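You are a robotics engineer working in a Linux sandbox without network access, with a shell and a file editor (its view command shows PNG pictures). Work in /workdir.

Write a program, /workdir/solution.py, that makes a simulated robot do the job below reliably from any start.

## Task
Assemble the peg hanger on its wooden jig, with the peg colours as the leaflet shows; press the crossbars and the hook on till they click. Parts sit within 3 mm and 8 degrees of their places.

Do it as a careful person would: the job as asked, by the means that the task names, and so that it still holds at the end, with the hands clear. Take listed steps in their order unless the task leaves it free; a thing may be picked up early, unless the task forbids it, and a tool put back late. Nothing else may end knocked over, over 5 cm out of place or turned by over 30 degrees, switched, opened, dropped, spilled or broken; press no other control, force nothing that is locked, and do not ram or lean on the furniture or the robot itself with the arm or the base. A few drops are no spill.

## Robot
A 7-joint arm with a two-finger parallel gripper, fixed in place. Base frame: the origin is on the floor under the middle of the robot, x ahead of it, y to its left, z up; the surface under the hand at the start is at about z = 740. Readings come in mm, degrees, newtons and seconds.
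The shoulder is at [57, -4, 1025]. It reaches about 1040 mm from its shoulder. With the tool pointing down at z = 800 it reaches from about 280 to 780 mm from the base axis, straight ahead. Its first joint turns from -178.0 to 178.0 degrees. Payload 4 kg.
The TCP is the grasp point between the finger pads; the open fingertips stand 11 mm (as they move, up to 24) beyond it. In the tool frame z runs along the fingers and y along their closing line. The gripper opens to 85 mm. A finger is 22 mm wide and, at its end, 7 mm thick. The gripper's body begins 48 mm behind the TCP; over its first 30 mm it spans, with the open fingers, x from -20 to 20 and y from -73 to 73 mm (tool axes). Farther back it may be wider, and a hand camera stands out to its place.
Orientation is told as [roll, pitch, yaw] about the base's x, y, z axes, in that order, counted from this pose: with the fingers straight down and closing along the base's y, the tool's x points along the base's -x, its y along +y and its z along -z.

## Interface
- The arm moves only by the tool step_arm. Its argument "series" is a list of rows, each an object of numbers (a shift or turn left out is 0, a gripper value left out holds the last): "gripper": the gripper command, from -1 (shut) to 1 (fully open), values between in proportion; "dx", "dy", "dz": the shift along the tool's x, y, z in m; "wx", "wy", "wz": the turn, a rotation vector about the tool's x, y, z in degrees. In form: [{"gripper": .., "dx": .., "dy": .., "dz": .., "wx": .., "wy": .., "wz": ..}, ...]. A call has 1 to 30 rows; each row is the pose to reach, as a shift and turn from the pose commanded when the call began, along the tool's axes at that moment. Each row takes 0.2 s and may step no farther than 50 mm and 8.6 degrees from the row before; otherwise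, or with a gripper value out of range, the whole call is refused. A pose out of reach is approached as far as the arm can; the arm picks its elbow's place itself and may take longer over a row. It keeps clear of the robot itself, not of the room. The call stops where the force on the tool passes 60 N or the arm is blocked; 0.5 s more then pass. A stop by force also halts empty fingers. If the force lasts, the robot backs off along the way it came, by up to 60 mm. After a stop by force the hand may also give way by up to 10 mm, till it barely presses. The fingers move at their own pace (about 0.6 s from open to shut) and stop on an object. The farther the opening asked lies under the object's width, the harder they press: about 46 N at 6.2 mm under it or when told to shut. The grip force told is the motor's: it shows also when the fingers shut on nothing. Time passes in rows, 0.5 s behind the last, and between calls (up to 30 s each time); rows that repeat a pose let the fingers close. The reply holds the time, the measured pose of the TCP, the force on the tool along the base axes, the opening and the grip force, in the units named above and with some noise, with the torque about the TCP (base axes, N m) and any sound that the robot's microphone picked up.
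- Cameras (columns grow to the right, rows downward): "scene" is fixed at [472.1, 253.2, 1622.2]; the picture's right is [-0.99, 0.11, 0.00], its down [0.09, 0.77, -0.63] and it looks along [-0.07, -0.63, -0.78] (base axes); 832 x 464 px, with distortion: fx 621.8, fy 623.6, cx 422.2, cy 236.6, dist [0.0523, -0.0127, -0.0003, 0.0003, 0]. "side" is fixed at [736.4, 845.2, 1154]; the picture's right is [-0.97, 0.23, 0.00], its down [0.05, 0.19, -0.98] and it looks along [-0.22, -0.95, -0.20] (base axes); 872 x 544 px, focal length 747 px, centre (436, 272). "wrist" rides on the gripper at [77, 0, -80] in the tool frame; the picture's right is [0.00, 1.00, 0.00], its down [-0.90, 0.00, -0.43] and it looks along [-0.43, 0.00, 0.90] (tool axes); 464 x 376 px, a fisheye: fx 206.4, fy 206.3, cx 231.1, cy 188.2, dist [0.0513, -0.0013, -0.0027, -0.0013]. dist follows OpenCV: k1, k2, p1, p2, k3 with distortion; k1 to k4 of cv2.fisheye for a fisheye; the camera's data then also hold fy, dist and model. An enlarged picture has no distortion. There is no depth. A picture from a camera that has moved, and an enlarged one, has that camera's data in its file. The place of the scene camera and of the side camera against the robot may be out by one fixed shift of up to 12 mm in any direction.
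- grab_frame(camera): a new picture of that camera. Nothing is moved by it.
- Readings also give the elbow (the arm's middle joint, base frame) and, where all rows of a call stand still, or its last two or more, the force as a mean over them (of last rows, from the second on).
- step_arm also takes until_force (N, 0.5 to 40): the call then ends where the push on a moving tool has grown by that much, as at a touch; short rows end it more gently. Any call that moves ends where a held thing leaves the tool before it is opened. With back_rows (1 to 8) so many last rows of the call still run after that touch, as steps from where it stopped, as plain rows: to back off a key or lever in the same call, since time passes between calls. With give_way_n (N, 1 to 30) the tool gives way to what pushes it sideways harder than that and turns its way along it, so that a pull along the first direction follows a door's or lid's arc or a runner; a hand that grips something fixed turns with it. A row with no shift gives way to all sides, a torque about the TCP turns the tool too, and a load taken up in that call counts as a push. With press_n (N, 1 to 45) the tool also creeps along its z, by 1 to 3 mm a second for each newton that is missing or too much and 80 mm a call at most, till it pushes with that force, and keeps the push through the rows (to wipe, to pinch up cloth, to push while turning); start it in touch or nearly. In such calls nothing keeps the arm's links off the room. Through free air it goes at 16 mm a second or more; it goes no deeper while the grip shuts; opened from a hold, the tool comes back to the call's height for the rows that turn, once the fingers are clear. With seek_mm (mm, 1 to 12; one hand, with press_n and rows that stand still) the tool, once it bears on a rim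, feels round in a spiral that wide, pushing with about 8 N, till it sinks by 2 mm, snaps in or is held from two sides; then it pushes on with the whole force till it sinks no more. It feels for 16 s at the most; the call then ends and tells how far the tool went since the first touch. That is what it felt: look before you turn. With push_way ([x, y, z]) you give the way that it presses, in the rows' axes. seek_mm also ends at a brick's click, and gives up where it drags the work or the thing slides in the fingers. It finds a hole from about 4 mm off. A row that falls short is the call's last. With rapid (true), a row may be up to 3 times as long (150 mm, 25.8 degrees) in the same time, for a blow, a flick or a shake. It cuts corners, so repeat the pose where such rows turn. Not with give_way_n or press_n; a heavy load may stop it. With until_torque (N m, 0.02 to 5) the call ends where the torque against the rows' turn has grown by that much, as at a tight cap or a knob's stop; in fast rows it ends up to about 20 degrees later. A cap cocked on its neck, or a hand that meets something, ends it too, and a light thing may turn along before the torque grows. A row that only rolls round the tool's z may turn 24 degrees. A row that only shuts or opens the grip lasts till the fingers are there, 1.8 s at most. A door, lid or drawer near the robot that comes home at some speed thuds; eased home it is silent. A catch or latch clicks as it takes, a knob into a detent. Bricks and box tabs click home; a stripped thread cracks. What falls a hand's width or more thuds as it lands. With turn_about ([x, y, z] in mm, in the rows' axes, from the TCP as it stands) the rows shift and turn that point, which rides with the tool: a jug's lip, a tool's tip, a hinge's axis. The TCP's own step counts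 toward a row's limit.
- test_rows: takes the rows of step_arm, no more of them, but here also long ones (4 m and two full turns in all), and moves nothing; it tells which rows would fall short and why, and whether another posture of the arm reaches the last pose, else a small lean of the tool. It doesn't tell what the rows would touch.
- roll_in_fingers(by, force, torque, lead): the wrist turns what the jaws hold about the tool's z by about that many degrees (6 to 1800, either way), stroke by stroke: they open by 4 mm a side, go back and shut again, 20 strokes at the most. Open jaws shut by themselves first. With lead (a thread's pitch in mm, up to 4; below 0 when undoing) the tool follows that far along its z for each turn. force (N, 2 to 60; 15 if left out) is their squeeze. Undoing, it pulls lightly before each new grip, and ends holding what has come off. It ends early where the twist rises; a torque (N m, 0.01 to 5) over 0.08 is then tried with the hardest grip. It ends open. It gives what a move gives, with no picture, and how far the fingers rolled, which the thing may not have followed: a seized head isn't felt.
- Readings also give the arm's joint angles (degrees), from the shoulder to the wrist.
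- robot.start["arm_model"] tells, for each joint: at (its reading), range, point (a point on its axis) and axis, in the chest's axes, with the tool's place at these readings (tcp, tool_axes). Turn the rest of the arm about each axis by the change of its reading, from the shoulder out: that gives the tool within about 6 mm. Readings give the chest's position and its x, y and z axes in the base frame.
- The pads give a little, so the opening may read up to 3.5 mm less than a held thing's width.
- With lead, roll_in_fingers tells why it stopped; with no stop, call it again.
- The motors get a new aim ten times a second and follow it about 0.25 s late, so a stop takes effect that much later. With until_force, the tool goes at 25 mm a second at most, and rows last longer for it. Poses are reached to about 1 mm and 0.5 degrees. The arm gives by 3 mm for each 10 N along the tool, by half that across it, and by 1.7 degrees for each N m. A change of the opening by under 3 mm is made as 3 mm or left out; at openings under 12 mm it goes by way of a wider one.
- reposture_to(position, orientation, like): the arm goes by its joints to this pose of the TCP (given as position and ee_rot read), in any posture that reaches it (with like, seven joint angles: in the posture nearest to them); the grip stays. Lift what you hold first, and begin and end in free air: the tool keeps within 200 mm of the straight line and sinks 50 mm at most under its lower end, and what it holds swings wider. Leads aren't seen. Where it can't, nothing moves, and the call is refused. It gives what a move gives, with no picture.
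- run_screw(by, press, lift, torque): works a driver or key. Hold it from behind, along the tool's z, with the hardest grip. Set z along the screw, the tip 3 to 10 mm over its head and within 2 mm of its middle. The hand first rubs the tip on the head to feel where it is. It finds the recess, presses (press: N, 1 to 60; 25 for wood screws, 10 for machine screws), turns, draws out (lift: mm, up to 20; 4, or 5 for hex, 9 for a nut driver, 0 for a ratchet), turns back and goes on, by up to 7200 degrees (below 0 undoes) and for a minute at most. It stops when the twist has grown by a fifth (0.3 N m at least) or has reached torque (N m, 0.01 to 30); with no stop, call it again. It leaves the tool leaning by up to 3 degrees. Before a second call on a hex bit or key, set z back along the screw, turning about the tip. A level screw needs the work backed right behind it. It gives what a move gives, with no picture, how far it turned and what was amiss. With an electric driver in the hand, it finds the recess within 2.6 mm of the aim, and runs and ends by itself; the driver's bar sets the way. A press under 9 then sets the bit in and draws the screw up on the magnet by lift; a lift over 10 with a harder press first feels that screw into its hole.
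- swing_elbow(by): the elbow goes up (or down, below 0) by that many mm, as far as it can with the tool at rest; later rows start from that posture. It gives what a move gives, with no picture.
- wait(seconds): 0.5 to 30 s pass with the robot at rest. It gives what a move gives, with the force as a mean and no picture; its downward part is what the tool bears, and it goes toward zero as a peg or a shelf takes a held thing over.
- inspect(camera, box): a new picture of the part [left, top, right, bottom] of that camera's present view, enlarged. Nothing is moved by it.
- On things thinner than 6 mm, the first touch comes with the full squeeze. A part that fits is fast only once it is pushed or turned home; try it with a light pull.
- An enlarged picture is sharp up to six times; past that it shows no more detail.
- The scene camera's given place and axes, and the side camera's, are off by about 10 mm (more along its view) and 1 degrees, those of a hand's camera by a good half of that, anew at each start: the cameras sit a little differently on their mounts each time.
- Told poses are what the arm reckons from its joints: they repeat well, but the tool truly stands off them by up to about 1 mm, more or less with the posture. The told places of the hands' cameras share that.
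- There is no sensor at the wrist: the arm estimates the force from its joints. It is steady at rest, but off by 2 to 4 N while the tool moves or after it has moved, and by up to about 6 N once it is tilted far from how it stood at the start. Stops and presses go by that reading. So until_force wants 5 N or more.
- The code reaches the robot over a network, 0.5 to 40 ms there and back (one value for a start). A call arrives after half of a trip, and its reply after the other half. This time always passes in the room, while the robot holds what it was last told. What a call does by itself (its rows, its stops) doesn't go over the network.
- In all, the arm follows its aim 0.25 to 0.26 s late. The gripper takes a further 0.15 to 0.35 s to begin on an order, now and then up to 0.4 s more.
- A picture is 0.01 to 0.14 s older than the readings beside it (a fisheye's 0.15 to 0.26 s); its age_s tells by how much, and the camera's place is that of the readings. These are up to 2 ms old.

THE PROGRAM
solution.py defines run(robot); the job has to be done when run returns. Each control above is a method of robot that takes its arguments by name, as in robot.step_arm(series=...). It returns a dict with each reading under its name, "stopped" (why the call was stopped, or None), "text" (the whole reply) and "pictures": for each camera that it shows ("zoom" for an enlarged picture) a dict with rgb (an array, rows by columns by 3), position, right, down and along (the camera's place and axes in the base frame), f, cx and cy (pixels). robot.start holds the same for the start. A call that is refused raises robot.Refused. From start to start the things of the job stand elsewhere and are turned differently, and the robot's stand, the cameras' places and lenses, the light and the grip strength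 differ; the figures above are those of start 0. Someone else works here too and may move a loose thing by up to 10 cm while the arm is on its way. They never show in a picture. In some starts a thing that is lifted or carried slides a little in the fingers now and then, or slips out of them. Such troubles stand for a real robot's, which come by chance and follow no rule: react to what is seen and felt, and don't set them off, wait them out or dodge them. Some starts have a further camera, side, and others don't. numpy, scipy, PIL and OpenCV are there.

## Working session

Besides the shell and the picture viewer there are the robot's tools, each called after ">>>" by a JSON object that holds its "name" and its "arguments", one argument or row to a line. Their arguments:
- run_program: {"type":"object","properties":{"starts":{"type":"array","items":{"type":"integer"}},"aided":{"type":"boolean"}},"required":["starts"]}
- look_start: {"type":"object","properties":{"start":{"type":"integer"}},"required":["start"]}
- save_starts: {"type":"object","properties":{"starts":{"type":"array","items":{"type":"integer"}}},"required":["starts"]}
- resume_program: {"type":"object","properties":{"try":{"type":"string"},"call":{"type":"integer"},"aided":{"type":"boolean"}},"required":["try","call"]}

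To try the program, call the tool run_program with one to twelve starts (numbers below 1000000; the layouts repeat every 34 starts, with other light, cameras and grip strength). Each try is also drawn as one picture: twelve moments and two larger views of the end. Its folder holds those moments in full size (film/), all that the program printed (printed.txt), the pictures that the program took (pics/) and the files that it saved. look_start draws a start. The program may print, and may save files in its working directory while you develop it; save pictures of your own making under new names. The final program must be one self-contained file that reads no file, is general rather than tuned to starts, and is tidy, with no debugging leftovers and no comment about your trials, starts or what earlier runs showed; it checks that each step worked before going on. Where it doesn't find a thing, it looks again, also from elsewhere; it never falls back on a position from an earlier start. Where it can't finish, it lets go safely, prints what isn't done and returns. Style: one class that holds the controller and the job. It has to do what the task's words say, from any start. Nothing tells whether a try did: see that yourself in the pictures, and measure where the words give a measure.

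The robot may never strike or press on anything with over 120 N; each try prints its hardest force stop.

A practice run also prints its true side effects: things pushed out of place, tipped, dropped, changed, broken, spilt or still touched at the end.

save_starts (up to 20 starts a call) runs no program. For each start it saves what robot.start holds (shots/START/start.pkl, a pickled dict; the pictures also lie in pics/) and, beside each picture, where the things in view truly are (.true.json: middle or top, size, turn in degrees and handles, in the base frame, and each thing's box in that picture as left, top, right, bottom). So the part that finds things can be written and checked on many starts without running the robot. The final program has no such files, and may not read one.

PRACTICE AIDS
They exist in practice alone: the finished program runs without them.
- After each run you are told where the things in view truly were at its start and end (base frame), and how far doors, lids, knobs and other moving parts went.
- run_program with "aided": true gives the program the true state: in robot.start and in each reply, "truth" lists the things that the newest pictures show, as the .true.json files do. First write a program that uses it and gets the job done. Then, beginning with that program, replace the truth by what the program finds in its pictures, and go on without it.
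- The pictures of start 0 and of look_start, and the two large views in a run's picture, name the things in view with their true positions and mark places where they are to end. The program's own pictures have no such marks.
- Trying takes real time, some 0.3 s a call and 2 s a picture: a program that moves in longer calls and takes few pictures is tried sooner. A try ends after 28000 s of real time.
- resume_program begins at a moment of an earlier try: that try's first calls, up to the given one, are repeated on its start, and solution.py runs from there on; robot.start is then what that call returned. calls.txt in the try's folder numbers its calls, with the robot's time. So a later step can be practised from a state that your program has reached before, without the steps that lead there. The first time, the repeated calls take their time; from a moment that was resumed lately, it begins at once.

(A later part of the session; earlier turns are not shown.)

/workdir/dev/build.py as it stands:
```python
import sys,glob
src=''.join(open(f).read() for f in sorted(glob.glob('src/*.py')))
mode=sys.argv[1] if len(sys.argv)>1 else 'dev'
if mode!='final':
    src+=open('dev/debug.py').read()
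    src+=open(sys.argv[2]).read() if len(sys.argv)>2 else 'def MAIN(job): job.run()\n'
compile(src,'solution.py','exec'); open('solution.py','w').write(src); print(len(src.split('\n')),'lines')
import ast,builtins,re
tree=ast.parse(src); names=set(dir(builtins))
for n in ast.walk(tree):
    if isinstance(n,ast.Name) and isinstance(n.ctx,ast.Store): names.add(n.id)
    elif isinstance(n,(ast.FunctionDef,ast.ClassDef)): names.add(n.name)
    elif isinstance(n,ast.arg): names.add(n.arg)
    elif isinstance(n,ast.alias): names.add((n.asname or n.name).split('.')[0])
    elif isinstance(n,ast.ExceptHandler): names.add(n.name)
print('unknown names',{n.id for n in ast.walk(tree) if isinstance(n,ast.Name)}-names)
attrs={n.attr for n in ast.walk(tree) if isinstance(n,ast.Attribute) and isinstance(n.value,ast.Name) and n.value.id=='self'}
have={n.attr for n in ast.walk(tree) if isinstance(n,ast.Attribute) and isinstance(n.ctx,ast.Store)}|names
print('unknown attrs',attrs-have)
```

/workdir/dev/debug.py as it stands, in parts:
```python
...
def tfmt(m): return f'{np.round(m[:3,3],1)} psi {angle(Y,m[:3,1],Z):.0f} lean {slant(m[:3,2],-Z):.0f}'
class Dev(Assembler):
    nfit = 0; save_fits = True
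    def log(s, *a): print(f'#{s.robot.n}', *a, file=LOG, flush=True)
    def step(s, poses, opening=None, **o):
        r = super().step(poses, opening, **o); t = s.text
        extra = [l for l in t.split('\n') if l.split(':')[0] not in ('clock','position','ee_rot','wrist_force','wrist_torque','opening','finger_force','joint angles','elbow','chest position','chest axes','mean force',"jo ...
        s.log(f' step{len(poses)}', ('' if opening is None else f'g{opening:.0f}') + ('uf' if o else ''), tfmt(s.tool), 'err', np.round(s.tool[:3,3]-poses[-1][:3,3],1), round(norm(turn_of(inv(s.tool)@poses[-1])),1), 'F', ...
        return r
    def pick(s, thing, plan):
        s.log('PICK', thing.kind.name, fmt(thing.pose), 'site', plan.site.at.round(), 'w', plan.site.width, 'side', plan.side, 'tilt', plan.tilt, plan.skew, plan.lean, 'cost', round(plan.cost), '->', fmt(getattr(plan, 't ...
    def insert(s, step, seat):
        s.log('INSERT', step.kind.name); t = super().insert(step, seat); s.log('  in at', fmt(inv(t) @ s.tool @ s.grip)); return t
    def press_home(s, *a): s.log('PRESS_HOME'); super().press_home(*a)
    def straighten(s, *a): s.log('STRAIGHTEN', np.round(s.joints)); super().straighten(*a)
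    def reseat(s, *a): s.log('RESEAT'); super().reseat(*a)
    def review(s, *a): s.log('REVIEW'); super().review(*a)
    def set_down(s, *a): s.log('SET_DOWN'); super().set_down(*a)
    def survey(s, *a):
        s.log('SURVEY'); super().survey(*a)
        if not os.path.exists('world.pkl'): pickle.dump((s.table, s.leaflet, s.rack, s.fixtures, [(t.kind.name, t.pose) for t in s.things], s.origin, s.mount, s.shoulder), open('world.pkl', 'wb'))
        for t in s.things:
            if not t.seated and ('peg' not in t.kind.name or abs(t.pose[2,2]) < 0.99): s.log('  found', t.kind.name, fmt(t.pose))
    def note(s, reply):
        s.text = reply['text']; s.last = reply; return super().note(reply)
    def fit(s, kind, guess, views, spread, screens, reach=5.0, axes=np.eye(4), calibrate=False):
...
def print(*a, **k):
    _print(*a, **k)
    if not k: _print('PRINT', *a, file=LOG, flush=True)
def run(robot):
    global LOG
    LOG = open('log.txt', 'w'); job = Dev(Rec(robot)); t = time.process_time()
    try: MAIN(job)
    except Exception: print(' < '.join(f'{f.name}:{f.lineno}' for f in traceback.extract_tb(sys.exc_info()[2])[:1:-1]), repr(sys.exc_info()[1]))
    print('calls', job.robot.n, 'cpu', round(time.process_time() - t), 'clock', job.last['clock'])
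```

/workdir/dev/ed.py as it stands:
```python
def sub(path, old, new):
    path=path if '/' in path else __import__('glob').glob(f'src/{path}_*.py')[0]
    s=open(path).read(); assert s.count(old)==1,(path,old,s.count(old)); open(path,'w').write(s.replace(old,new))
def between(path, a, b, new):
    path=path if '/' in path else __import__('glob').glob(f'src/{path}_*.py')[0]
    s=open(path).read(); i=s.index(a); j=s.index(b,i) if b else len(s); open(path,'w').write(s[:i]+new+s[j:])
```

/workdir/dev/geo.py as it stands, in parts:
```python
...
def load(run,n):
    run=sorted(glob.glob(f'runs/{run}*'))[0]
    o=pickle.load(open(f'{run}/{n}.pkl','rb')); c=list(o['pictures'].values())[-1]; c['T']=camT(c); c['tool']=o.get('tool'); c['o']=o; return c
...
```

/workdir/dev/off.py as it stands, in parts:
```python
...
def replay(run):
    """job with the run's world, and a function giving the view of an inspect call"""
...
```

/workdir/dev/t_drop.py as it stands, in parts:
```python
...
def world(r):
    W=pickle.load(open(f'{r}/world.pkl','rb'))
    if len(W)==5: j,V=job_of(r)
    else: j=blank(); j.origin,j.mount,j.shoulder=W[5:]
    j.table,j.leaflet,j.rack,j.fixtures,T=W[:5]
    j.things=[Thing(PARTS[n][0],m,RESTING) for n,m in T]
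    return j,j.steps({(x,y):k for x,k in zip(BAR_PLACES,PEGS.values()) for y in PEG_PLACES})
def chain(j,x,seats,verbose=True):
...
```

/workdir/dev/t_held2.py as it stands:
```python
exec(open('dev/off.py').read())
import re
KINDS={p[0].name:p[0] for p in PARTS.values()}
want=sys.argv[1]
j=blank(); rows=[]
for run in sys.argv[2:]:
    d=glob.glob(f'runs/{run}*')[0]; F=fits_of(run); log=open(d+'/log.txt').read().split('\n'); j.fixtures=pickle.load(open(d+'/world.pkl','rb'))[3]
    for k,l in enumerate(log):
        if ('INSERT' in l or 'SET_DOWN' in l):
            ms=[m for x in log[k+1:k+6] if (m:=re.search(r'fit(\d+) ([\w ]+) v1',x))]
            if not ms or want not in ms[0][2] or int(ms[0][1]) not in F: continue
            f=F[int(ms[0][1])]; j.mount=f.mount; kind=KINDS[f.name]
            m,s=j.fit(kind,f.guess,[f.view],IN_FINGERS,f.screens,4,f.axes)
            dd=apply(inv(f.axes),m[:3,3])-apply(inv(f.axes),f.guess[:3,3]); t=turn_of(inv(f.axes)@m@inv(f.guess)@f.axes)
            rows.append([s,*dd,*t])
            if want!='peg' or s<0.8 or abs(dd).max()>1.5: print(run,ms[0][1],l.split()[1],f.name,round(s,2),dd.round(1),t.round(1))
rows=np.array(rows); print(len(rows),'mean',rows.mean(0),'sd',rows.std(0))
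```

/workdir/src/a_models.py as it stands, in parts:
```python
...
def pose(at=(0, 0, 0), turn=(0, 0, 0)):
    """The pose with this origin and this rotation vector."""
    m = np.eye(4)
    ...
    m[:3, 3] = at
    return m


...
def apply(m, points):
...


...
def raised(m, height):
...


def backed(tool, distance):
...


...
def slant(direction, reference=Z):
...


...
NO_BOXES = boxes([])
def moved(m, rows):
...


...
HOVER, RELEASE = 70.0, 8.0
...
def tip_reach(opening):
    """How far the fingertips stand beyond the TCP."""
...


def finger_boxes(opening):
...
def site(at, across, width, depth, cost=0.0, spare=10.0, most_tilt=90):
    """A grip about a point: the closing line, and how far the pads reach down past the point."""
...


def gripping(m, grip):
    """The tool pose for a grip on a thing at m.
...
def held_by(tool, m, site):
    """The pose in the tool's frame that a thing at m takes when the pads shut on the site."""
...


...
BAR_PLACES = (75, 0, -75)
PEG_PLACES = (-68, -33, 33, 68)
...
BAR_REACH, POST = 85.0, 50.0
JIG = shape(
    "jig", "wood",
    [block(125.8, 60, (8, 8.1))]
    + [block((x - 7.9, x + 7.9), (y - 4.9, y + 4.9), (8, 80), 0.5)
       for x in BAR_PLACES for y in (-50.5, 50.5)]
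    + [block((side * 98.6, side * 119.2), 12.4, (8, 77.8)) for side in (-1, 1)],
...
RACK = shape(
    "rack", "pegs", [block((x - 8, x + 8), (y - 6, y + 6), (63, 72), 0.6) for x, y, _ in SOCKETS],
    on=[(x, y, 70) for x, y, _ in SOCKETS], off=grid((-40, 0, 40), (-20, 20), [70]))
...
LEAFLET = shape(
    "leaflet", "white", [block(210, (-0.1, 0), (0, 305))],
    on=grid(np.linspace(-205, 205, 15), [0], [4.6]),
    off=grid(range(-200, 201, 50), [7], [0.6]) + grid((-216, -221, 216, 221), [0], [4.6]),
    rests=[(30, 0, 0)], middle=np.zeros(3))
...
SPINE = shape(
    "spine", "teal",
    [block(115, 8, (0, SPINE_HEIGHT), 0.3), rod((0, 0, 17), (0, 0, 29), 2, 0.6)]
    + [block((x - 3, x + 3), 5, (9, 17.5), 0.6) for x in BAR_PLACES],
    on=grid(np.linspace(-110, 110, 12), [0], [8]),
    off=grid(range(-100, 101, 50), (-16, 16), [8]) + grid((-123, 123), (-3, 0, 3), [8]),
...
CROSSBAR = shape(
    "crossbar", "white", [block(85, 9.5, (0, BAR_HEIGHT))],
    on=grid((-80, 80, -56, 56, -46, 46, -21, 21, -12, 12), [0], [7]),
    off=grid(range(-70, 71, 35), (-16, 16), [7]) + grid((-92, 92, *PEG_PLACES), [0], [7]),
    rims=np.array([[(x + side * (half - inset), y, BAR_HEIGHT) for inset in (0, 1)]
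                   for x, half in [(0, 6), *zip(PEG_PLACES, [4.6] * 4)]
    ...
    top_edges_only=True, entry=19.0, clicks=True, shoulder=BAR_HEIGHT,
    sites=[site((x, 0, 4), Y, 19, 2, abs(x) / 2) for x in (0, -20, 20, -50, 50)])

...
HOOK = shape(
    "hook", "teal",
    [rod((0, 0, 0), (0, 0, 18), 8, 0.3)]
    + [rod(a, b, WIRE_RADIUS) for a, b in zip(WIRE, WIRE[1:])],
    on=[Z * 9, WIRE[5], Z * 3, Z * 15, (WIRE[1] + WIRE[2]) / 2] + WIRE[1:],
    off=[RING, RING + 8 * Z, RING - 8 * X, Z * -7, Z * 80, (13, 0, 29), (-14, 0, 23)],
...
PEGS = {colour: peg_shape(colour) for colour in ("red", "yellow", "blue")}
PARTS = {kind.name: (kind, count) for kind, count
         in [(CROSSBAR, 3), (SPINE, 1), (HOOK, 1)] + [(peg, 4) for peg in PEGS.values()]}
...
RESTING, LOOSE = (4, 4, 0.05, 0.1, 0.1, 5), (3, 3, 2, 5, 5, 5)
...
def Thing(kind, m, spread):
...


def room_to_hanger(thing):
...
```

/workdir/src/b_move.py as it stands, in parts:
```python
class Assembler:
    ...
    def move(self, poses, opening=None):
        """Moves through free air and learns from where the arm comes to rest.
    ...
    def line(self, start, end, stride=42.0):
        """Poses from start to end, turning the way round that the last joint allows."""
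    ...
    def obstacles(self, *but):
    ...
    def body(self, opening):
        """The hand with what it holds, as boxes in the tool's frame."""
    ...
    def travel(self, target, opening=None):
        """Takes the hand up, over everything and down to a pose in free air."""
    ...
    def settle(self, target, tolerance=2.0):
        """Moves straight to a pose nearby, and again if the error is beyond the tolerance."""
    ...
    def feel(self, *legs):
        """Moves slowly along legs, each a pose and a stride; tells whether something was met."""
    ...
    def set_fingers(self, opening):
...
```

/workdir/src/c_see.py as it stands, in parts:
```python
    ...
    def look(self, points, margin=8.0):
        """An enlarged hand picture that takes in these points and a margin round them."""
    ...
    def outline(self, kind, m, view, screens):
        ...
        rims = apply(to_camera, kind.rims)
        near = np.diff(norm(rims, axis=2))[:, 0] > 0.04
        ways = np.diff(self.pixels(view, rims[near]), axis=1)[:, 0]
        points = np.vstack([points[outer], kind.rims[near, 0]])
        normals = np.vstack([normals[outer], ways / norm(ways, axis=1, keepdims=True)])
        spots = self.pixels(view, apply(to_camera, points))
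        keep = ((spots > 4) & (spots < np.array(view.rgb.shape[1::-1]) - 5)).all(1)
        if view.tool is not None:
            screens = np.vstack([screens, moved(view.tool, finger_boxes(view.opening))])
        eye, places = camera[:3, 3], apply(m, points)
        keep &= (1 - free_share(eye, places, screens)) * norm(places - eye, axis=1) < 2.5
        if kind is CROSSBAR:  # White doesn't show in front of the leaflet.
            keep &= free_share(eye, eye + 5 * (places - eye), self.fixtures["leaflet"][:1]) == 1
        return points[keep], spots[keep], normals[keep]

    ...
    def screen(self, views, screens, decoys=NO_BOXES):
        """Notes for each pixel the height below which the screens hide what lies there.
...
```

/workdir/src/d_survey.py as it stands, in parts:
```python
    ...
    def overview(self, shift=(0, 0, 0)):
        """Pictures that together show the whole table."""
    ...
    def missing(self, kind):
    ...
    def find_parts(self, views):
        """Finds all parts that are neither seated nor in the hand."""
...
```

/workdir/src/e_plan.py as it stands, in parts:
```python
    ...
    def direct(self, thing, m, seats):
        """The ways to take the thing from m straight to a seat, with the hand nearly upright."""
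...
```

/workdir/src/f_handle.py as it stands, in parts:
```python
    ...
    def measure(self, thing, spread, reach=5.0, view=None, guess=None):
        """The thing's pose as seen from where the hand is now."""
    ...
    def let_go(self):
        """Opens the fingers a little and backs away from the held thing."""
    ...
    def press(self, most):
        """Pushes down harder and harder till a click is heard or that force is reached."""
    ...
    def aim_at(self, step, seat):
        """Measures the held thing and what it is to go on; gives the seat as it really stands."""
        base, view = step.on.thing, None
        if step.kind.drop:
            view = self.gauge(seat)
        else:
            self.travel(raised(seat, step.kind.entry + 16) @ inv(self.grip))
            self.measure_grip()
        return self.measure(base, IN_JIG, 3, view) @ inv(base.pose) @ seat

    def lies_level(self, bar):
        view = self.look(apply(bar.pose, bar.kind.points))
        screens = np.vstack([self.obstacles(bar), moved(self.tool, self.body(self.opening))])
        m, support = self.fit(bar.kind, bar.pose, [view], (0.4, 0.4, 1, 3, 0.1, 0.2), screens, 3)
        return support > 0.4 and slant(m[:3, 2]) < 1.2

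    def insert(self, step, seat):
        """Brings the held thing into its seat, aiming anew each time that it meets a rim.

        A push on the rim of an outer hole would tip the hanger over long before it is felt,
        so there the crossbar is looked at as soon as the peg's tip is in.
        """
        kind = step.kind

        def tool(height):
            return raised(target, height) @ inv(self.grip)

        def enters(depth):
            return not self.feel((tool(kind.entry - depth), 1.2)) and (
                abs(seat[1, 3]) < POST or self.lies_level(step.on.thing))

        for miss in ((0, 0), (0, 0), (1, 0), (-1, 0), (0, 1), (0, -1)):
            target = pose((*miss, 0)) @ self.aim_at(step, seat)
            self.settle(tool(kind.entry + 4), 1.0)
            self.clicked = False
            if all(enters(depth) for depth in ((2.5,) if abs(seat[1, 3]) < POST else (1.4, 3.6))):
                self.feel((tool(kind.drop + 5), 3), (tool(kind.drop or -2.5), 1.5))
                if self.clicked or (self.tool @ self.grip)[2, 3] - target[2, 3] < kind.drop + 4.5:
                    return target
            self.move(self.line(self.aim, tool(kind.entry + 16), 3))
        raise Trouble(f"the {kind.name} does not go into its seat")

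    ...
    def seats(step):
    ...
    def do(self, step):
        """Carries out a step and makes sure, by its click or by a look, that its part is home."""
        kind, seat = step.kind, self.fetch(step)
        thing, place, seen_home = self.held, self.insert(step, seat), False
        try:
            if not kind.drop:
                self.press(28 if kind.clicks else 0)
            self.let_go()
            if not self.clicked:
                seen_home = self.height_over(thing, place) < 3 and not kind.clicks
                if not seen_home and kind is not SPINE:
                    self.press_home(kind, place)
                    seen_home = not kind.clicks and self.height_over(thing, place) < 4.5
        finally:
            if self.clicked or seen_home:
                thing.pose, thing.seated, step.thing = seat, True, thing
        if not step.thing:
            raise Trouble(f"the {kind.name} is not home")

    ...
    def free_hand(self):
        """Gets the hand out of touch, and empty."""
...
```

View /workdir/v/a.png

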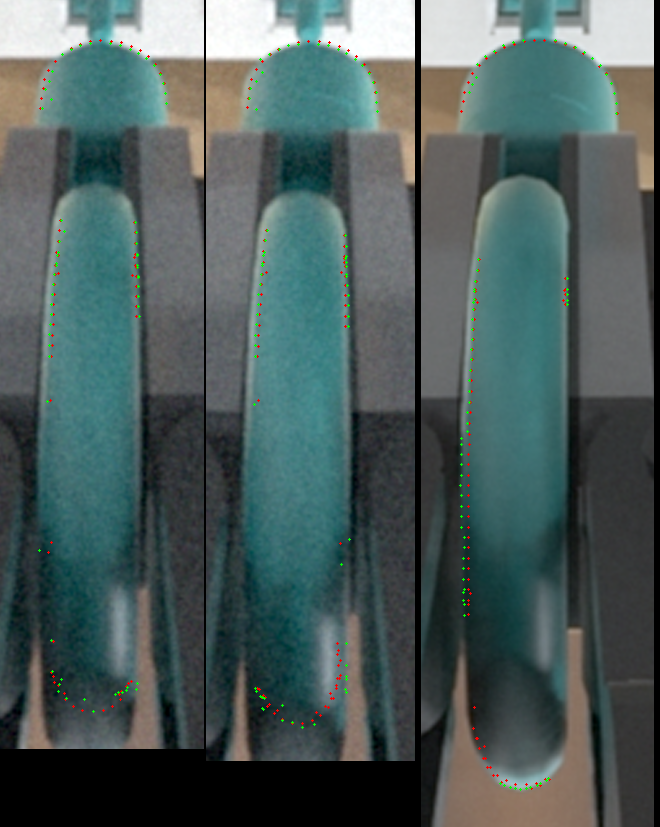

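```bash
cd /workdir && python - <<'EOF'
exec(open('dev/ed.py').read())
sub('c','''            screens = np.vstack([screens, moved(view.tool, finger_boxes(view.opening))])
''','''            screens = np.vstack([screens, moved(view.tool, finger_boxes(view.opening))])
            _, y, z = apply(inv(view.tool) @ m, points).T  # Between the fingers it is too dark.
            keep &= (abs(y) > view.opening / 2 + 4) | (z > tip_reach(view.opening) - 10)
''')
between('f','    def lies_level','    def insert','''    def lies_level(self, bar, m):
        view = self.look(apply(m, bar.kind.points))
        screens = np.vstack([self.obstacles(bar), moved(self.tool, self.body(self.opening))])
        m, support = self.fit(bar.kind, m, [view], (0.4, 0.4, 1, 3, 0.1, 0.3), screens, 3)
        return support > 0.4 and slant(m[:3, 2]) < 1.6

    def seek(self):
        """Feels round on a rim for the opening; tells whether the held thing has sunk in."""
        rim = self.tool[2, 3]
        self.step([self.aim] * 2, press_n=9, seek_mm=3)
        self.aim = self.tool
        return self.tool[2, 3] < rim - 2

''')
between('f','        def enters(depth):','                if self.clicked or (self.tool','''        def enters():
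            if abs(seat[1, 3]) > POST:
                return all(not self.feel((tool(kind.entry - depth), 1.2))
                           and self.lies_level(base, shift @ base.pose) for depth in (1.4, 3.6))
            return not self.feel((tool(kind.entry - 4), 1.2)) or (kind.clicks and self.seek())

        for miss in ((0, 0), (0, 0), (1, 0), (-1, 0), (0, 1), (0, -1)):
            shift = self.aim_at(step, seat)
            target = pose((*miss, 0)) @ shift @ seat
            self.settle(tool(kind.entry + 4), 1.0)
            self.clicked = False
            if enters():
                target[:2, 3] = (self.tool @ self.grip)[:2, 3] if kind.clicks else target[:2, 3]
                height = min(kind.drop + 5, (self.tool @ self.grip)[2, 3] - target[2, 3])
                self.feel((tool(height), 3), (tool(kind.drop or -2.5), 1.5))
''')
sub('f','''        kind = step.kind

        def tool(height)''','''        kind, base = step.kind, step.on.thing

        def tool(height)''')
sub('f','@ inv(base.pose) @ seat','@ inv(base.pose)')
sub('f','gives the seat as it really stands.','gives how far that has shifted.')
sub('dev/debug.py','''    def press_home(s''','''    def snap(s, tag):
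        state = {k: v for k, v in vars(s).items() if k not in ('robot', 'last', 'text')}
        with open(f'snap{s.robot.n}.pkl', 'wb') as f: Pk(f).dump(state)
    def steps(s, colours): s.all_steps = super().steps(colours); return s.all_steps
    def do(s, step):
        step.tries -= 1; s.snap('do'); step.tries += 1; super().do(step)
    def press_home(s''')
sub('dev/debug.py','''s.log('REVIEW');''','''s.log('REVIEW'); s.snap('review');''')
sub('dev/debug.py','''class Dev(Assembler):''','''NAMED = {'RESTING': RESTING, 'LOOSE': LOOSE, **{k.name: k for k in [JIG, RACK, LEAFLET] + [p[0] for p in PARTS.values()]}}
class Pk(pickle.Pickler):
    def persistent_id(s, o): return next((n for n, v in NAMED.items() if v is o), None)
class Unpk(pickle.Unpickler):
    def persistent_load(s, n): return NAMED[n]
def restore(job, blob):
    import base64, io, zlib
    vars(job).update(Unpk(io.BytesIO(zlib.decompress(base64.b64decode(blob)))).load()); job.note(job.robot.start)
def carry_on(job, survey=False):
    """runs the rest of the job from a restored state"""
    job.find_jig = lambda: None; job.read_leaflet = lambda: None; job.steps = lambda c: job.all_steps
    def first():
        del job.survey
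        if survey: job.review(job.all_steps); job.survey()
    job.survey = first; job.run()
class Dev(Assembler):''')
EOF
cat > dev/resume.py <<'EOF'
"""python dev/resume.py SNAPFILE MAIN.py : dev build with that snapshot embedded as SNAP"""
import sys,base64,zlib,subprocess
blob=base64.b64encode(zlib.compress(open(sys.argv[1],'rb').read())).decode()
open('/tmp/main.py','w').write(f'SNAP = "{blob}"\n'+open(sys.argv[2]).read())
subprocess.run([sys.executable,'dev/build.py','dev','/tmp/main.py'])
EOF
cat > dev/m_on.py <<'EOF'
def MAIN(job):
    global SETBACKS
    SETBACKS=5
    restore(job,SNAP); carry_on(job)
EOF
cat > dev/mksnap.py <<'EOF'
"""builds a snapshot for a run that has none: RUN CALL NSEATED"""
exec(open('dev/off.py').read()); exec(open('dev/debug.py').read().split('class Dev(')[0])
def mksnap(run,call,nseated,edit=None):
    j,view,R=replay(run); steps=j.steps({(x,y):k for x,k in zip(BAR_PLACES,PEGS.values()) for y in PEG_PLACES})
    for st in steps[:nseated]:
        x=next(x for x in j.things if x.kind is st.kind and not x.seated); x.pose=st.seat; x.seated=True; st.thing=x
    j.note(next(o for nm,k,o in R[call::-1] if nm!='inspect')); j.aim=j.tool; j.all_steps=steps
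    if edit: edit(j)
    with open('/tmp/snap.pkl','wb') as f: Pk(f).dump({k:v for k,v in vars(j).items() if k!='robot'})
EOF
cat > /tmp/t.py <<'EOF'
exec(open('dev/mksnap.py').read())
def edit(j): next(t for t in j.things if t.kind is HOOK).pose=pose((252,72,0),Z*119.6)
mksnap('024_start207',385,16,edit)
EOF
python /tmp/t.py; cat > dev/m_seek.py <<'EOF'
def MAIN(job):
    global SETBACKS
    SETBACKS=2
    restore(job,SNAP)
    aim_at=job.aim_at
    job.aim_at=lambda *a: pose((-1.6,0.8,0))@aim_at(*a)
    carry_on(job)
EOF
python dev/resume.py /tmp/snap.pkl dev/m_seek.py; python dev/t_held2.py hook 024_start207 024_start210 024_start211 023_start36 | grep INSERT;  python dev/t_held2.py peg 024_start207 024_start210 024_start211 024_start209 024_start213| tail -8
```

```text
1613 lines
unknown names set()
unknown attrs set()
024_start207 106 INSERT hook 0.59 [-0.   0.2  0.3] [-0.1 -0.   0. ]
024_start207 169 INSERT hook 0.68 [0.1 0.1 0.1] [-0.1  0.1  0. ]
024_start207 232 INSERT hook 0.72 [-0.   0.1 -0.1] [-0. -0.  0.]
024_start207 295 INSERT hook 0.72 [-0.   0.1  0.4] [-0.1 -0.   0. ]
024_start210 157 INSERT hook 0.74 [0.2 0.  0.6] [-0.   0.1 -0. ]
024_start211 109 INSERT hook 0.59 [0.1 0.3 0.3] [-0.1  0.1  0. ]
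023_start36 159 INSERT hook 0.8 [0.1 0.2 0.7] [-0.1  0.1 -0. ]
023_start36 211 INSERT hook 0.62 [0.2 0.2 0.4] [-0.1  0.1 -0. ]
024_start209 74 INSERT red peg 0.8 [-0.  -0.5  1.7] [ 0.6 -0.1 -0. ]
024_start209 392 INSERT blue peg 0.79 [-0.1  0.   0.6] [ 0.2 -0.2 -0. ]
60 mean [ 0.9  -0.15  0.02  0.28  0.08 -0.09 -0.02] sd [0.03 0.19 0.35 0.44 0.32 0.16 0.19]
```

>>> {"name": "resume_program", "arguments": {
  "try": "024_start207",
  "call": 385
}}

```text
start 207: the program ran to its end; ended at 666 s after 1 calls; force stops 0; side effects: none; picture: runs/025_start207/film.png
truly, at the start (base frame, mm): hanger spine middle [809.0, -162.0, 754.0], turned 124.0 degrees; red peg middle [343.0, -484.0, 779.0], turned -135.0 degrees; red peg middle [343.0, -428.0, 779.0], turned -135.0 degrees; red peg middle [315.0, -569.0, 779.0], turned -135.0 degrees; red peg middle [315.0, -513.0, 779.0], turned -135.0 degrees; yellow peg middle [258.0, -513.0, 779.0], turned -135.0 degrees; yellow peg middle [400.0, -484.0, 779.0], turned -135.0 degrees; yellow peg middle [315.0, -456.0, 779.0], turned -135.0 degrees; yellow peg middle [343.0, -541.0, 779.0], turned -135.0 degrees; blue peg middle [371.0, -513.0, 779.0], turned -135.0 degrees; blue peg middle [287.0, -484.0, 779.0], turned -135.0 degrees; blue peg middle [371.0, -456.0, 779.0], turned -135.0 degrees; blue peg middle [287.0, -541.0, 779.0], turned -135.0 degrees; white crossbar middle [616.0, -201.0, 744.0], turned 37.0 degrees; white crossbar middle [690.0, -185.0, 744.0], turned -138.0 degrees; white crossbar middle [779.0, -218.0, 744.0], turned -135.0 degrees
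truly, at the end (base frame, mm): hanger spine middle [538.0, -360.0, 824.0], turned 45.0 degrees; red peg middle [568.0, -284.0, 805.0], turned -134.0 degrees; red peg middle [543.0, -259.0, 805.0], turned -135.0 degrees; red peg middle [639.0, -355.0, 805.0], turned -135.0 degrees; red peg middle [614.0, -331.0, 805.0], turned -135.0 degrees; yellow peg middle [586.0, -409.0, 805.0], turned -136.0 degrees; yellow peg middle [490.0, -313.0, 805.0], turned -135.0 degrees; yellow peg middle [515.0, -337.0, 805.0], turned -135.0 degrees; yellow peg middle [562.0, -384.0, 805.0], turned -135.0 degrees; blue peg middle [462.0, -390.0, 805.0], turned -135.0 degrees; blue peg middle [509.0, -437.0, 805.0], turned -135.0 degrees; blue peg middle [437.0, -365.0, 805.0], turned -135.0 degrees; blue peg middle [533.0, -461.0, 805.0], turned -135.0 degrees; white crossbar middle [591.0, -307.0, 824.0], turned 45.0 degrees; white crossbar middle [538.0, -360.0, 824.0], turned -135.0 degrees; white crossbar middle [485.0, -413.0, 824.0], turned -135.0 degrees
snap:1563 < do:1566 < work:1475 < assemble:1487 < run:1498 < carry_on:1548 AttributeError("Can't get local object 'MAIN.<locals>.<lambda>'")
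calls 0 cpu 0 clock 665.6
```

```bash
cd /workdir && python - <<'EOF'
exec(open('dev/ed.py').read())
sub('dev/debug.py',"if k not in ('robot', 'last', 'text')}","if k not in ('robot', 'last', 'text') and not callable(v)}")
EOF
python dev/resume.py /tmp/snap.pkl dev/m_seek.py
```

```text
1613 lines
unknown names set()
unknown attrs set()
```

>>> {"name": "resume_program", "arguments": {
  "try": "024_start207",
  "call": 385
}}

```text
start 207: the program ran to its end; ended at 726 s after 30 calls; force stops 0; side effects: none; picture: runs/026_start207/film.png
truly, at the start (base frame, mm): hanger spine middle [809.0, -162.0, 754.0], turned 124.0 degrees; red peg middle [343.0, -484.0, 779.0], turned -135.0 degrees; red peg middle [343.0, -428.0, 779.0], turned -135.0 degrees; red peg middle [315.0, -569.0, 779.0], turned -135.0 degrees; red peg middle [315.0, -513.0, 779.0], turned -135.0 degrees; yellow peg middle [258.0, -513.0, 779.0], turned -135.0 degrees; yellow peg middle [400.0, -484.0, 779.0], turned -135.0 degrees; yellow peg middle [315.0, -456.0, 779.0], turned -135.0 degrees; yellow peg middle [343.0, -541.0, 779.0], turned -135.0 degrees; blue peg middle [371.0, -513.0, 779.0], turned -135.0 degrees; blue peg middle [287.0, -484.0, 779.0], turned -135.0 degrees; blue peg middle [371.0, -456.0, 779.0], turned -135.0 degrees; blue peg middle [287.0, -541.0, 779.0], turned -135.0 degrees; white crossbar middle [616.0, -201.0, 744.0], turned 37.0 degrees; white crossbar middle [690.0, -185.0, 744.0], turned -138.0 degrees; white crossbar middle [779.0, -218.0, 744.0], turned -135.0 degrees
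truly, at the end (base frame, mm): hanger spine middle [538.0, -360.0, 824.0], turned 45.0 degrees; red peg middle [568.0, -284.0, 805.0], turned -135.0 degrees; red peg middle [543.0, -259.0, 805.0], turned -135.0 degrees; red peg middle [639.0, -355.0, 805.0], turned -135.0 degrees; red peg middle [614.0, -331.0, 805.0], turned -135.0 degrees; yellow peg middle [586.0, -408.0, 805.0], turned -136.0 degrees; yellow peg middle [490.0, -312.0, 805.0], turned -135.0 degrees; yellow peg middle [515.0, -337.0, 805.0], turned -135.0 degrees; yellow peg middle [562.0, -384.0, 805.0], turned -135.0 degrees; blue peg middle [462.0, -390.0, 805.0], turned -134.0 degrees; blue peg middle [509.0, -436.0, 805.0], turned -135.0 degrees; blue peg middle [437.0, -365.0, 805.0], turned -135.0 degrees; blue peg middle [533.0, -461.0, 805.0], turned -135.0 degrees; white crossbar middle [591.0, -307.0, 824.0], turned 45.0 degrees; white crossbar middle [538.0, -360.0, 824.0], turned -135.0 degrees; white crossbar middle [485.0, -413.0, 824.0], turned -135.0 degrees
The hanger is assembled.
calls 29 cpu 2 clock 726.4
```

```bash
cd /workdir && d=$(ls -d runs/* | tail -1); sed -n '9,34p' $d/log.txt | cut -c1-330
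```

```text
#8 INSERT hook
#9  step23  [-0 -0.1 159.2] psi 0 lean 0 err [-0.1 -0.1 -0.4] 0.2 F [-1 0 0] op 6.5  
#10  fit2 hook v1 sup 0.68 [-0.1 0.2 44.7][-0 179.8 -0.1] d [-0 0.1 0.1] [-0.1 -0 0]
#11  fit3 spine v1 sup 0.92 [0.6 -0.4 70][-0 0 0.1] d [0.6 -0.4 -0] [-0 0 0.1]
#12  step3  [-1.3 0.4 148.1] psi 0 lean 0 err [-0.4 0.1 0.4] 0.3 F [0 1 1] op 6.5  
#13  step9 uf [-1 -0.3 143.4] psi 0 lean 0 err [-0.1 -0.6 3.7] 0.3 F [-2 2 7] op 6.5  
#14  step2 uf [0.9 -0.4 133.8] psi -1 lean 0 err [1.8 -0.7 -5.9] 1.5 F [-1 1 3] op 6.5 stopped in row 2: it sank and bears again, or ['the tool went since the first touch: [1.5, 1.6, -9.5]', 'stopped in row 2: it sank and bears again, or is held from two sides; the commanded pose is now the measured one']
#15  step7 uf [1.1 -0.4 133.7] psi -0 lean 0 err [0.3 0.1 3.5] 0.3 F [-3 2 7] op 6.5  
#15   in at [0.2 -0.1 1][-0.2 0.1 -0.2]
#16  step3  [1 -0.5 133.7] psi -0 lean 0 err [0.2 0 6.5] 0.3 F [-5 3 11] op 6.5  
#17  step3  [1.1 -0.6 133.6] psi -0 lean 0 err [0.3 -0.1 9.4] 0.4 F [-6 4 15] op 6.5  
#18  step3  [1 -0.6 133.6] psi -0 lean 0 err [0.2 -0.1 12.4] 0.4 F [-7 5 20] op 6.5  
#19  step3  [1 -0.8 133.5] psi -0 lean 1 err [0.2 -0.3 15.3] 0.5 F [-8 5 22] op 6.5  
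#20  step3  [1.1 -0.6 132.5] psi -0 lean 0 err [0.3 -0.1 17.3] 0.4 F [-9 6 26] op 6.5  ['heard: snap']
#21  step2  [1.1 -0.4 132.5] psi -0 lean 1 err [-0 0.1 1.5] 0.1 F [-2 2 4] op 6.5  
#22  step3 g14 [1.2 -0.3 130.5] psi -0 lean 1 err [0.1 0.3 -0.5] 0.1 F [-1 1 1] op 14.9  
#23  step7  [1.5 0.4 200.7] psi 0 lean 1 err [0.3 -0 0.2] 0.2 F [-1 2 2] op 14.9  
#23 REVIEW
#24  step6 g85 [-16.6 30.5 247.8] psi 0 lean 15 err [-0.2 0.5 -0] 0.4 F [-2 2 1] op 85.2  
#26  step20 g85 [0 65.1 243] psi 90 lean 20 err [0 0.1 -0.5] 0.2 F [0 2 -1] op 85.2  
#28  step20 g85 [16.3 30.7 247.1] psi 180 lean 15 err [-0 0.7 -0.7] 0.3 F [-1 2 1] op 85.2  
#29  fit4 spine v3 sup 0.96 [0.5 -0.6 69.5][-0.3 0.2 0] d [0.6 -0.6 -0.5] [-0.3 0.2 0]
#29  fit5 spine v3 sup 0.97 [0.5 -0.4 69.5][1.5 0.2 -0] d [0.6 11.2 -0.5] [1.5 0.1 6]
#29  fit6 spine v3 sup 0.97 [0.5 -0.4 69.5][1.5 0.2 -0] d [0.5 11.2 -0.5] [1.5 0.3 -6]
#29  fit7 spine v3 sup 0.96 [0.5 -0.6 69.5][-0.3 0.2 -0] d [0.6 -0.6 -0.5] [-0.3 0.2 6]
#29  fit8 spine v3 sup 0.96 [0.5 -0.6 69.5][-0.3 0.2 0] d [0.6 -0.6 -0.5] [-0.3 0.2 -6]
```

```bash
cd /workdir && python - <<'EOF'
exec(open('dev/ed.py').read())
sub('a','for x in (0, -20, 20, -50, 50)])','for x in (0, -20, 20, -50, 50, -74, 74)])')
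sub('f','self.press(28 if kind.clicks else 0)','self.press(28 if kind.clicks and norm(self.grip[:2, 3]) < 30 else 0)')
sub('f','''        self.aim = self.tool
        return self.tool[2, 3] < rim - 2''','''        return self.tool[2, 3] < rim - 2''')
EOF
ls runs/*/world.pkl | sed 's/.*start//;s/\/.*//' | awk '{print $1%34}' | sort -n | uniq | tr '\n' ' '; echo; python -c "
import json,glob
f=glob.glob('shots/1/pics/*scene*true.json')[0]; d=json.load(open(f)); print(type(d)); 
for t in (d if isinstance(d,list) else d['things']): print({k:v for k,v in t.items() if k!='box'}) if 'peg' not in t['name'] else None
"; cat dev/t_scene.py | head -30
```

```text
0 1 2 3 4 5 6 7 8 9 10 21 27 
<class 'dict'>
{'name': 'hanger spine', 'centre': [742.0, -298.0, 754.0], 'size': [230.0, 16.0, 29.0], 'yaw': 121.0, 'tilt': 0, 'foot_top_z': [740.0, 769.0]}
{'name': 'white crossbar', 'centre': [520.0, -355.0, 744.0], 'size': [19.0, 170.0, 8.0], 'yaw': -132.0, 'tilt': 0, 'foot_top_z': [740.0, 748.0]}
{'name': 'white crossbar', 'centre': [559.0, -289.0, 744.0], 'size': [19.0, 170.0, 8.0], 'yaw': -118.0, 'tilt': 0, 'foot_top_z': [740.0, 748.0]}
{'name': 'white crossbar', 'centre': [586.0, -235.0, 744.0], 'size': [19.0, 170.0, 8.0], 'yaw': -136.0, 'tilt': 0, 'foot_top_z': [740.0, 748.0]}
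exec(open('dev/off.py').read())
around = space((-300, -950, 8), (950, 950, 8), (5, 5, 5))
for s in sorted(map(int,os.listdir('shots'))):
    j=Assembler(SimpleNamespace(start=pickle.load(open(f'shots/{s}/start.pkl','rb'))))
    v=j.view_of(j.robot.start['pictures']['scene'],on_hand=False)
    sc=[]; bm=j.best_match
    def f(*a): r=bm(*a); sc.append(r[0]); return r
    j.best_match=f; ok=j.spot_jig(v,around)
    T=json.load(open(f'shots/{s}/pics/000_scene.true.json'))['things']; P=np.array([t['centre'] for t in T if 'peg' in t['name']])
    print(s,f'{sc[0]:.2f}',apply(inv(j.origin),P.mean(0))[:2].round() if len(P)==12 else '',round(turn_of(j.origin)[2]),end=' | ')
```

```bash
cd /workdir && cat > dev/t_layouts.py <<'EOF'
exec(open('dev/t_drop.py').read().split('if __na'+'me__')[0])
def layout(s):
    T={}
    for f in glob.glob(f'shots/{s}/pics/*true.json'):
        for t in json.load(open(f))['things']: T[tuple(t['centre'])]=t
    T=list(T.values()); P=np.array([t['centre'] for t in T if 'peg' in t['name']])
    j,steps=world('runs/024_start205'); assert len(P)==12,s
    j.origin=pose((*P.mean(0)[:2],740),Z*45)@pose((245.3,-49.5,0))
    j.things=[t for t in j.things if 'peg' in t.kind.name]
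    for t in T:
        if 'peg' in t['name']: continue
        k=SPINE if 'spine' in t['name'] else CROSSBAR
        j.things.append(Thing(k,inv(j.origin)@pose((*t['centre'][:2],740),Z*(t['yaw']+90*(k is CROSSBAR))),RESTING))
    return j,steps
if __name__=='__main__':
  for s in range(34):
    j,steps=layout(s); out=[]
    for st in steps[:4]:
        loose=[t for t in j.things if t.kind is st.kind and not t.seated]
        ways=[(p,t) for t in loose for p in j.direct(t,t.pose,j.seats(st))]
        if ways:
            p,t=min(ways,key=lambda w:w[0].cost+2*room_to_hanger(w[1])); out.append(f'x{p.site.at[0]:.0f} t{p.tilt} c{p.cost:.0f}')
        elif loose: t=loose[0]; out.append(str((t.pose[:2,3].round(),chain(j,t,j.seats(st)))))
        else: out.append('none'); continue
        t.pose,t.seated=st.seat,True
    print(s,' | '.join(out))
EOF
python dev/t_layouts.py
```

```text
0 x0 t0 c2 | x0 t0 c5 | x0 t0 c0 | x0 t0 c1
1 x0 t10 c7 | x-74 t0 c37 | x0 t0 c0 | x0 t0 c0
2 x0 t0 c0 | x0 t0 c0 | x0 t0 c0 | x0 t0 c2
3 x0 t20 c10 | x0 t0 c0 | x0 t4 c2 | x0 t10 c9
4 x25 t20 c13 | x0 t0 c8 | x0 t0 c0 | x0 t0 c0
5 x0 t0 c0 | x0 t4 c2 | x0 t4 c2 | x0 t0 c0
6 x0 t0 c1 | x0 t-10 c9 | x-20 t-4 c15 | x0 t0 c0
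7 x0 t0 c0 | x20 t0 c10 | x0 t0 c0 | x0 t0 c5
8 x0 t0 c0 | x0 t0 c12 | x0 t0 c0 | x0 t0 c0
9 x0 t0 c0 | x-20 t0 c12 | x50 t-4 c27 | x0 t0 c0
10 x0 t32 c20 | x0 t0 c1 | x20 t0 c10 | x0 t0 c0
11 x0 t4 c2 | x0 t0 c1 | x0 t0 c1 | x0 t0 c0
12 x0 t4 c4 | x0 t0 c0 | x0 t0 c0 | x-50 t0 c25
13 x0 t0 c0 | x-50 t0 c27 | x0 t0 c0 | x0 t0 c0
14 x0 t0 c3 | x0 t-4 c15 | x0 t0 c0 | x0 t0 c0
15 x25 t10 c8 | x0 t0 c2 | x0 t0 c0 | x0 t0 c0
16 x0 t4 c3 | x50 t4 c27 | x0 t0 c0 | x0 t0 c0
17 x0 t0 c0 | x0 t0 c0 | x-50 t0 c25 | x20 t4 c18
18 x0 t0 c0 | x0 t4 c2 | x0 t0 c3 | x-50 t0 c31
19 x0 t0 c0 | x0 t0 c0 | x0 t0 c0 | x20 t-4 c12
20 x0 t4 c2 | x-50 t0 c25 | x0 t0 c0 | x0 t0 c0
21 x-25 t20 c15 | x-20 t4 c19 | x0 t0 c0 | x0 t0 c0
22 x0 t0 c0 | x0 t0 c0 | x0 t0 c2 | x0 t0 c0
23 x0 t0 c0 | x0 t0 c0 | x0 t0 c0 | x0 t0 c0
24 x25 t10 c9 | x-74 t0 c37 | x0 t4 c2 | x0 t0 c0
25 x0 t4 c2 | x-20 t-10 c16 | x0 t0 c0 | x-20 t4 c14
26 x0 t0 c0 | x0 t0 c0 | x-20 t4 c16 | x-50 t-10 c34
27 x0 t32 c17 | x0 t0 c0 | x0 t0 c0 | x0 t10 c5
28 x0 t20 c10 | x20 t4 c12 | x0 t0 c0 | x-20 t4 c24
29 x0 t4 c3 | x0 t0 c0 | x0 t0 c2 | x0 t4 c2
30 x0 t0 c0 | x0 t0 c3 | x0 t0 c0 | x0 t0 c0
31 x0 t4 c2 | x-20 t4 c14 | x-20 t4 c29 | x0 t0 c0
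32 x0 t0 c0 | x50 t4 c27 | x0 t0 c0 | x0 t0 c0
33 x0 t4 c9 | x0 t4 c2 | x0 t4 c2 | x0 t10 c5
```

```bash
cd /workdir && cat > /tmp/t.py <<'EOF'
exec(open('dev/mksnap.py').read())
mksnap('024_start213',170,4)
EOF
python /tmp/t.py; cat > dev/m_carry.py <<'EOF'
def MAIN(job):
    restore(job,SNAP); job.save_fits=False
    rng=np.random.default_rng(1)
    for n in range(56):
        pegs=[t for t in job.things if 'peg' in t.kind.name and t.pose[2,2]>0.999 and abs(t.pose[2,3]-6)<1 and t.pose[0,3]>-290]
        rng.shuffle(pegs)
        for peg in pegs:
            plans=[p for p in job.direct(peg,peg.pose,[(pose((0,33,51)),0)]) if p.tilt==0 and p.site is peg.kind.sites[0]]
            if plans: break
        else: break
        plan=plans[0]; low=n%2
        try:
            job.travel(backed(gripping(peg.pose,plan),HOVER),plan.opening)
            peg.pose=job.measure(peg,RESTING); tool=gripping(peg.pose,plan); job.settle(backed(tool,30),1.2); job.move(job.line(job.aim,tool,8)); job.set_fingers(0)
            job.held,job.held_width,job.grip=peg,job.opening,held_by(job.tool,peg.pose,plan.site); m=peg.pose; sx,sy=m[:2,3]
            def at(x,y,z): return pose(np.array([x,y,z])-m[:3,3])@m@inv(job.grip)
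            if low:
                lane=30 if sy<30 else 70
                stops=[at(sx,sy,37),at(sx,lane,37),at(-150,lane,37),at(-140,90,16),at(-20,92,16)]; stops=stops+stops[-2::-1]
                job.move([q for a,b in zip([job.aim]+stops,stops) for q in job.line(a,b,20)+[b]])
            else:
                job.move(job.line(job.aim,raised(job.aim,40),10)); job.travel(at(0,50,104)); job.travel(at(sx,sy,40))
            job.settle(at(sx,sy,35),1.0); job.feel((at(sx,sy,26),2),(at(sx,sy,9),5)); job.let_go(); peg.pose=m
        except Trouble as t:
            print(n,'low' if low else 'high',peg.kind.name,'from',peg.pose[:2,3].round(),'hand',job.tool[:3,3].round(),str(t)[-90:-45],job.last.get('heard'))
            job.held=None; job.free_hand(); V=job.overview(); job.screen(V,NO_BOXES); job.find_parts(V)
            print('   ',[(t.kind.name[0],apply(t.pose,t.kind.middle).round().tolist()) for t in job.things if t.kind is peg.kind and not (t.pose[2,2]>0.999 and abs(t.pose[2,3]-6)<1)],'missing',job.missing(peg.kind))
    print('loops',n)
EOF
python dev/resume.py /tmp/snap.pkl dev/m_carry.py
```

```text
1633 lines
unknown names set()
unknown attrs set()
```

>>> {"name": "resume_program", "arguments": {
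  "try": "024_start213",
  "call": 170
}}

```text
start 213: the program ran to its end; ended at 506 s after 134 calls; force stops 1, the hardest at 81 N; side effects: ph bar2 is still touched; picture: runs/027_start213/film.png
truly, at the start (base frame, mm): hanger spine middle [641.0, -248.0, 754.0], turned 117.0 degrees; red peg middle [237.0, -590.0, 779.0], turned -135.0 degrees; red peg middle [237.0, -534.0, 779.0], turned -135.0 degrees; red peg middle [209.0, -675.0, 779.0], turned -135.0 degrees; red peg middle [209.0, -619.0, 779.0], turned -135.0 degrees; yellow peg middle [152.0, -619.0, 779.0], turned -135.0 degrees; yellow peg middle [294.0, -590.0, 779.0], turned -135.0 degrees; yellow peg middle [209.0, -562.0, 779.0], turned -135.0 degrees; yellow peg middle [237.0, -647.0, 779.0], turned -135.0 degrees; blue peg middle [265.0, -619.0, 779.0], turned -135.0 degrees; blue peg middle [181.0, -590.0, 779.0], turned -135.0 degrees; blue peg middle [265.0, -562.0, 779.0], turned -135.0 degrees; blue peg middle [181.0, -647.0, 779.0], turned -135.0 degrees; white crossbar middle [346.0, -388.0, 744.0], turned 153.0 degrees; white crossbar middle [586.0, -315.0, 744.0], turned -127.0 degrees; white crossbar middle [468.0, -305.0, 744.0], turned 63.0 degrees
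truly, at the end (base frame, mm): hanger spine middle [449.0, -439.0, 895.0], turned 39.0 degrees; red peg middle [384.0, -377.0, 745.0], turned -82.0 degrees; red peg middle [367.0, -353.0, 745.0], turned 110.0 degrees; red peg middle [209.0, -675.0, 779.0], turned -135.0 degrees; red peg middle [256.0, -466.0, 745.0], turned -6.0 degrees; yellow peg middle [152.0, -619.0, 779.0], turned -135.0 degrees; yellow peg middle [294.0, -590.0, 779.0], turned -135.0 degrees; yellow peg middle [209.0, -562.0, 779.0], turned -135.0 degrees; yellow peg middle [342.0, -425.0, 747.0], turned -79.0 degrees; blue peg middle [265.0, -619.0, 779.0], turned -135.0 degrees; blue peg middle [181.0, -590.0, 779.0], turned -135.0 degrees; blue peg middle [266.0, -562.0, 779.0], turned -135.0 degrees; blue peg middle [181.0, -647.0, 779.0], turned -135.0 degrees; white crossbar middle [448.0, -439.0, 895.0], turned 39.0 degrees; white crossbar middle [403.0, -475.0, 942.0], turned -142.0 degrees; white crossbar middle [493.0, -403.0, 847.0], turned 39.0 degrees
1 low red peg from [-265 49] hand [-94 92 92] e arm was blocked (hand on something outside) None
    [('r', [-120.0, 126.0, 4.0])] missing 0
3 low red peg from [-225 50] hand [-84 109 92] e arm was blocked (hand on something outside) None
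    [('r', [22.0, 92.0, 7.0]), ('r', [-124.0, 124.0, 5.0])] missing 0
5 low red peg from [-185 90] hand [-84 107 92] e arm was blocked (hand on something outside) None
    [('r', [31.0, 111.0, 34.0]), ('r', [-124.0, 124.0, 7.0]), ('r', [-102.0, 130.0, 38.0])] missing 0
7 low yellow peg from [-265 10] hand [-85 104 89] e arm was blocked (hand on something outside) None
move:474 < travel:566 < look_from:850 < overview:908 Trouble('the arm was stopped on its way (stopped in row 6: the force on the tool passed its limit at 81 N (the readings are from after the stop); the commanded pose is now the measured one)')
calls 133 cpu 19 clock 505.8
```

```bash
cd /workdir && python - <<'EOF'
exec(open('dev/ed.py').read())
sub('dev/m_carry.py',"at(-150,lane,37),at(-140,90,16),at(-20,92,16)]","at(-155,lane,37)]")
sub('dev/m_carry.py',"            job.held=None; job.free_hand()","            if 'left the tool' not in str(t) and 'not in the fingers' not in str(t): return\n            job.held=None; job.free_hand()")
EOF
python dev/resume.py /tmp/snap.pkl dev/m_carry.py
```

```text
1634 lines
unknown names set()
unknown attrs set()
```

>>> {"name": "resume_program", "arguments": {
  "try": "024_start213",
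  "call": 170
}}

```text
start 213: the program ran to its end; ended at 1421 s after 645 calls; force stops 0; side effects: none; picture: runs/028_start213/film.png
truly, at the start (base frame, mm): hanger spine middle [641.0, -248.0, 754.0], turned 117.0 degrees; red peg middle [237.0, -590.0, 779.0], turned -135.0 degrees; red peg middle [237.0, -534.0, 779.0], turned -135.0 degrees; red peg middle [209.0, -675.0, 779.0], turned -135.0 degrees; red peg middle [209.0, -619.0, 779.0], turned -135.0 degrees; yellow peg middle [152.0, -619.0, 779.0], turned -135.0 degrees; yellow peg middle [294.0, -590.0, 779.0], turned -135.0 degrees; yellow peg middle [209.0, -562.0, 779.0], turned -135.0 degrees; yellow peg middle [237.0, -647.0, 779.0], turned -135.0 degrees; blue peg middle [265.0, -619.0, 779.0], turned -135.0 degrees; blue peg middle [181.0, -590.0, 779.0], turned -135.0 degrees; blue peg middle [265.0, -562.0, 779.0], turned -135.0 degrees; blue peg middle [181.0, -647.0, 779.0], turned -135.0 degrees; white crossbar middle [346.0, -388.0, 744.0], turned 153.0 degrees; white crossbar middle [586.0, -315.0, 744.0], turned -127.0 degrees; white crossbar middle [468.0, -305.0, 744.0], turned 63.0 degrees
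truly, at the end (base frame, mm): hanger spine middle [431.0, -467.0, 824.0], turned 45.0 degrees; red peg middle [237.0, -590.0, 779.0], turned -136.0 degrees; red peg middle [238.0, -534.0, 779.0], turned -135.0 degrees; red peg middle [209.0, -675.0, 779.0], turned -135.0 degrees; red peg middle [209.0, -619.0, 779.0], turned -135.0 degrees; yellow peg middle [152.0, -619.0, 779.0], turned -135.0 degrees; yellow peg middle [293.0, -590.0, 779.0], turned -135.0 degrees; yellow peg middle [209.0, -562.0, 779.0], turned -135.0 degrees; yellow peg middle [237.0, -647.0, 779.0], turned -135.0 degrees; blue peg middle [265.0, -619.0, 779.0], turned -135.0 degrees; blue peg middle [181.0, -590.0, 779.0], turned -135.0 degrees; blue peg middle [265.0, -562.0, 779.0], turned -136.0 degrees; blue peg middle [181.0, -647.0, 779.0], turned -135.0 degrees; white crossbar middle [431.0, -467.0, 824.0], turned 45.0 degrees; white crossbar middle [378.0, -520.0, 824.0], turned -135.0 degrees; white crossbar middle [484.0, -414.0, 824.0], turned 45.0 degrees
19 low red peg from [-225 50] hand [-225 60 108] topped in row 5: the held thing left the tool None
    [] missing 0
loops 55
calls 644 cpu 29 clock 1421.0
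```

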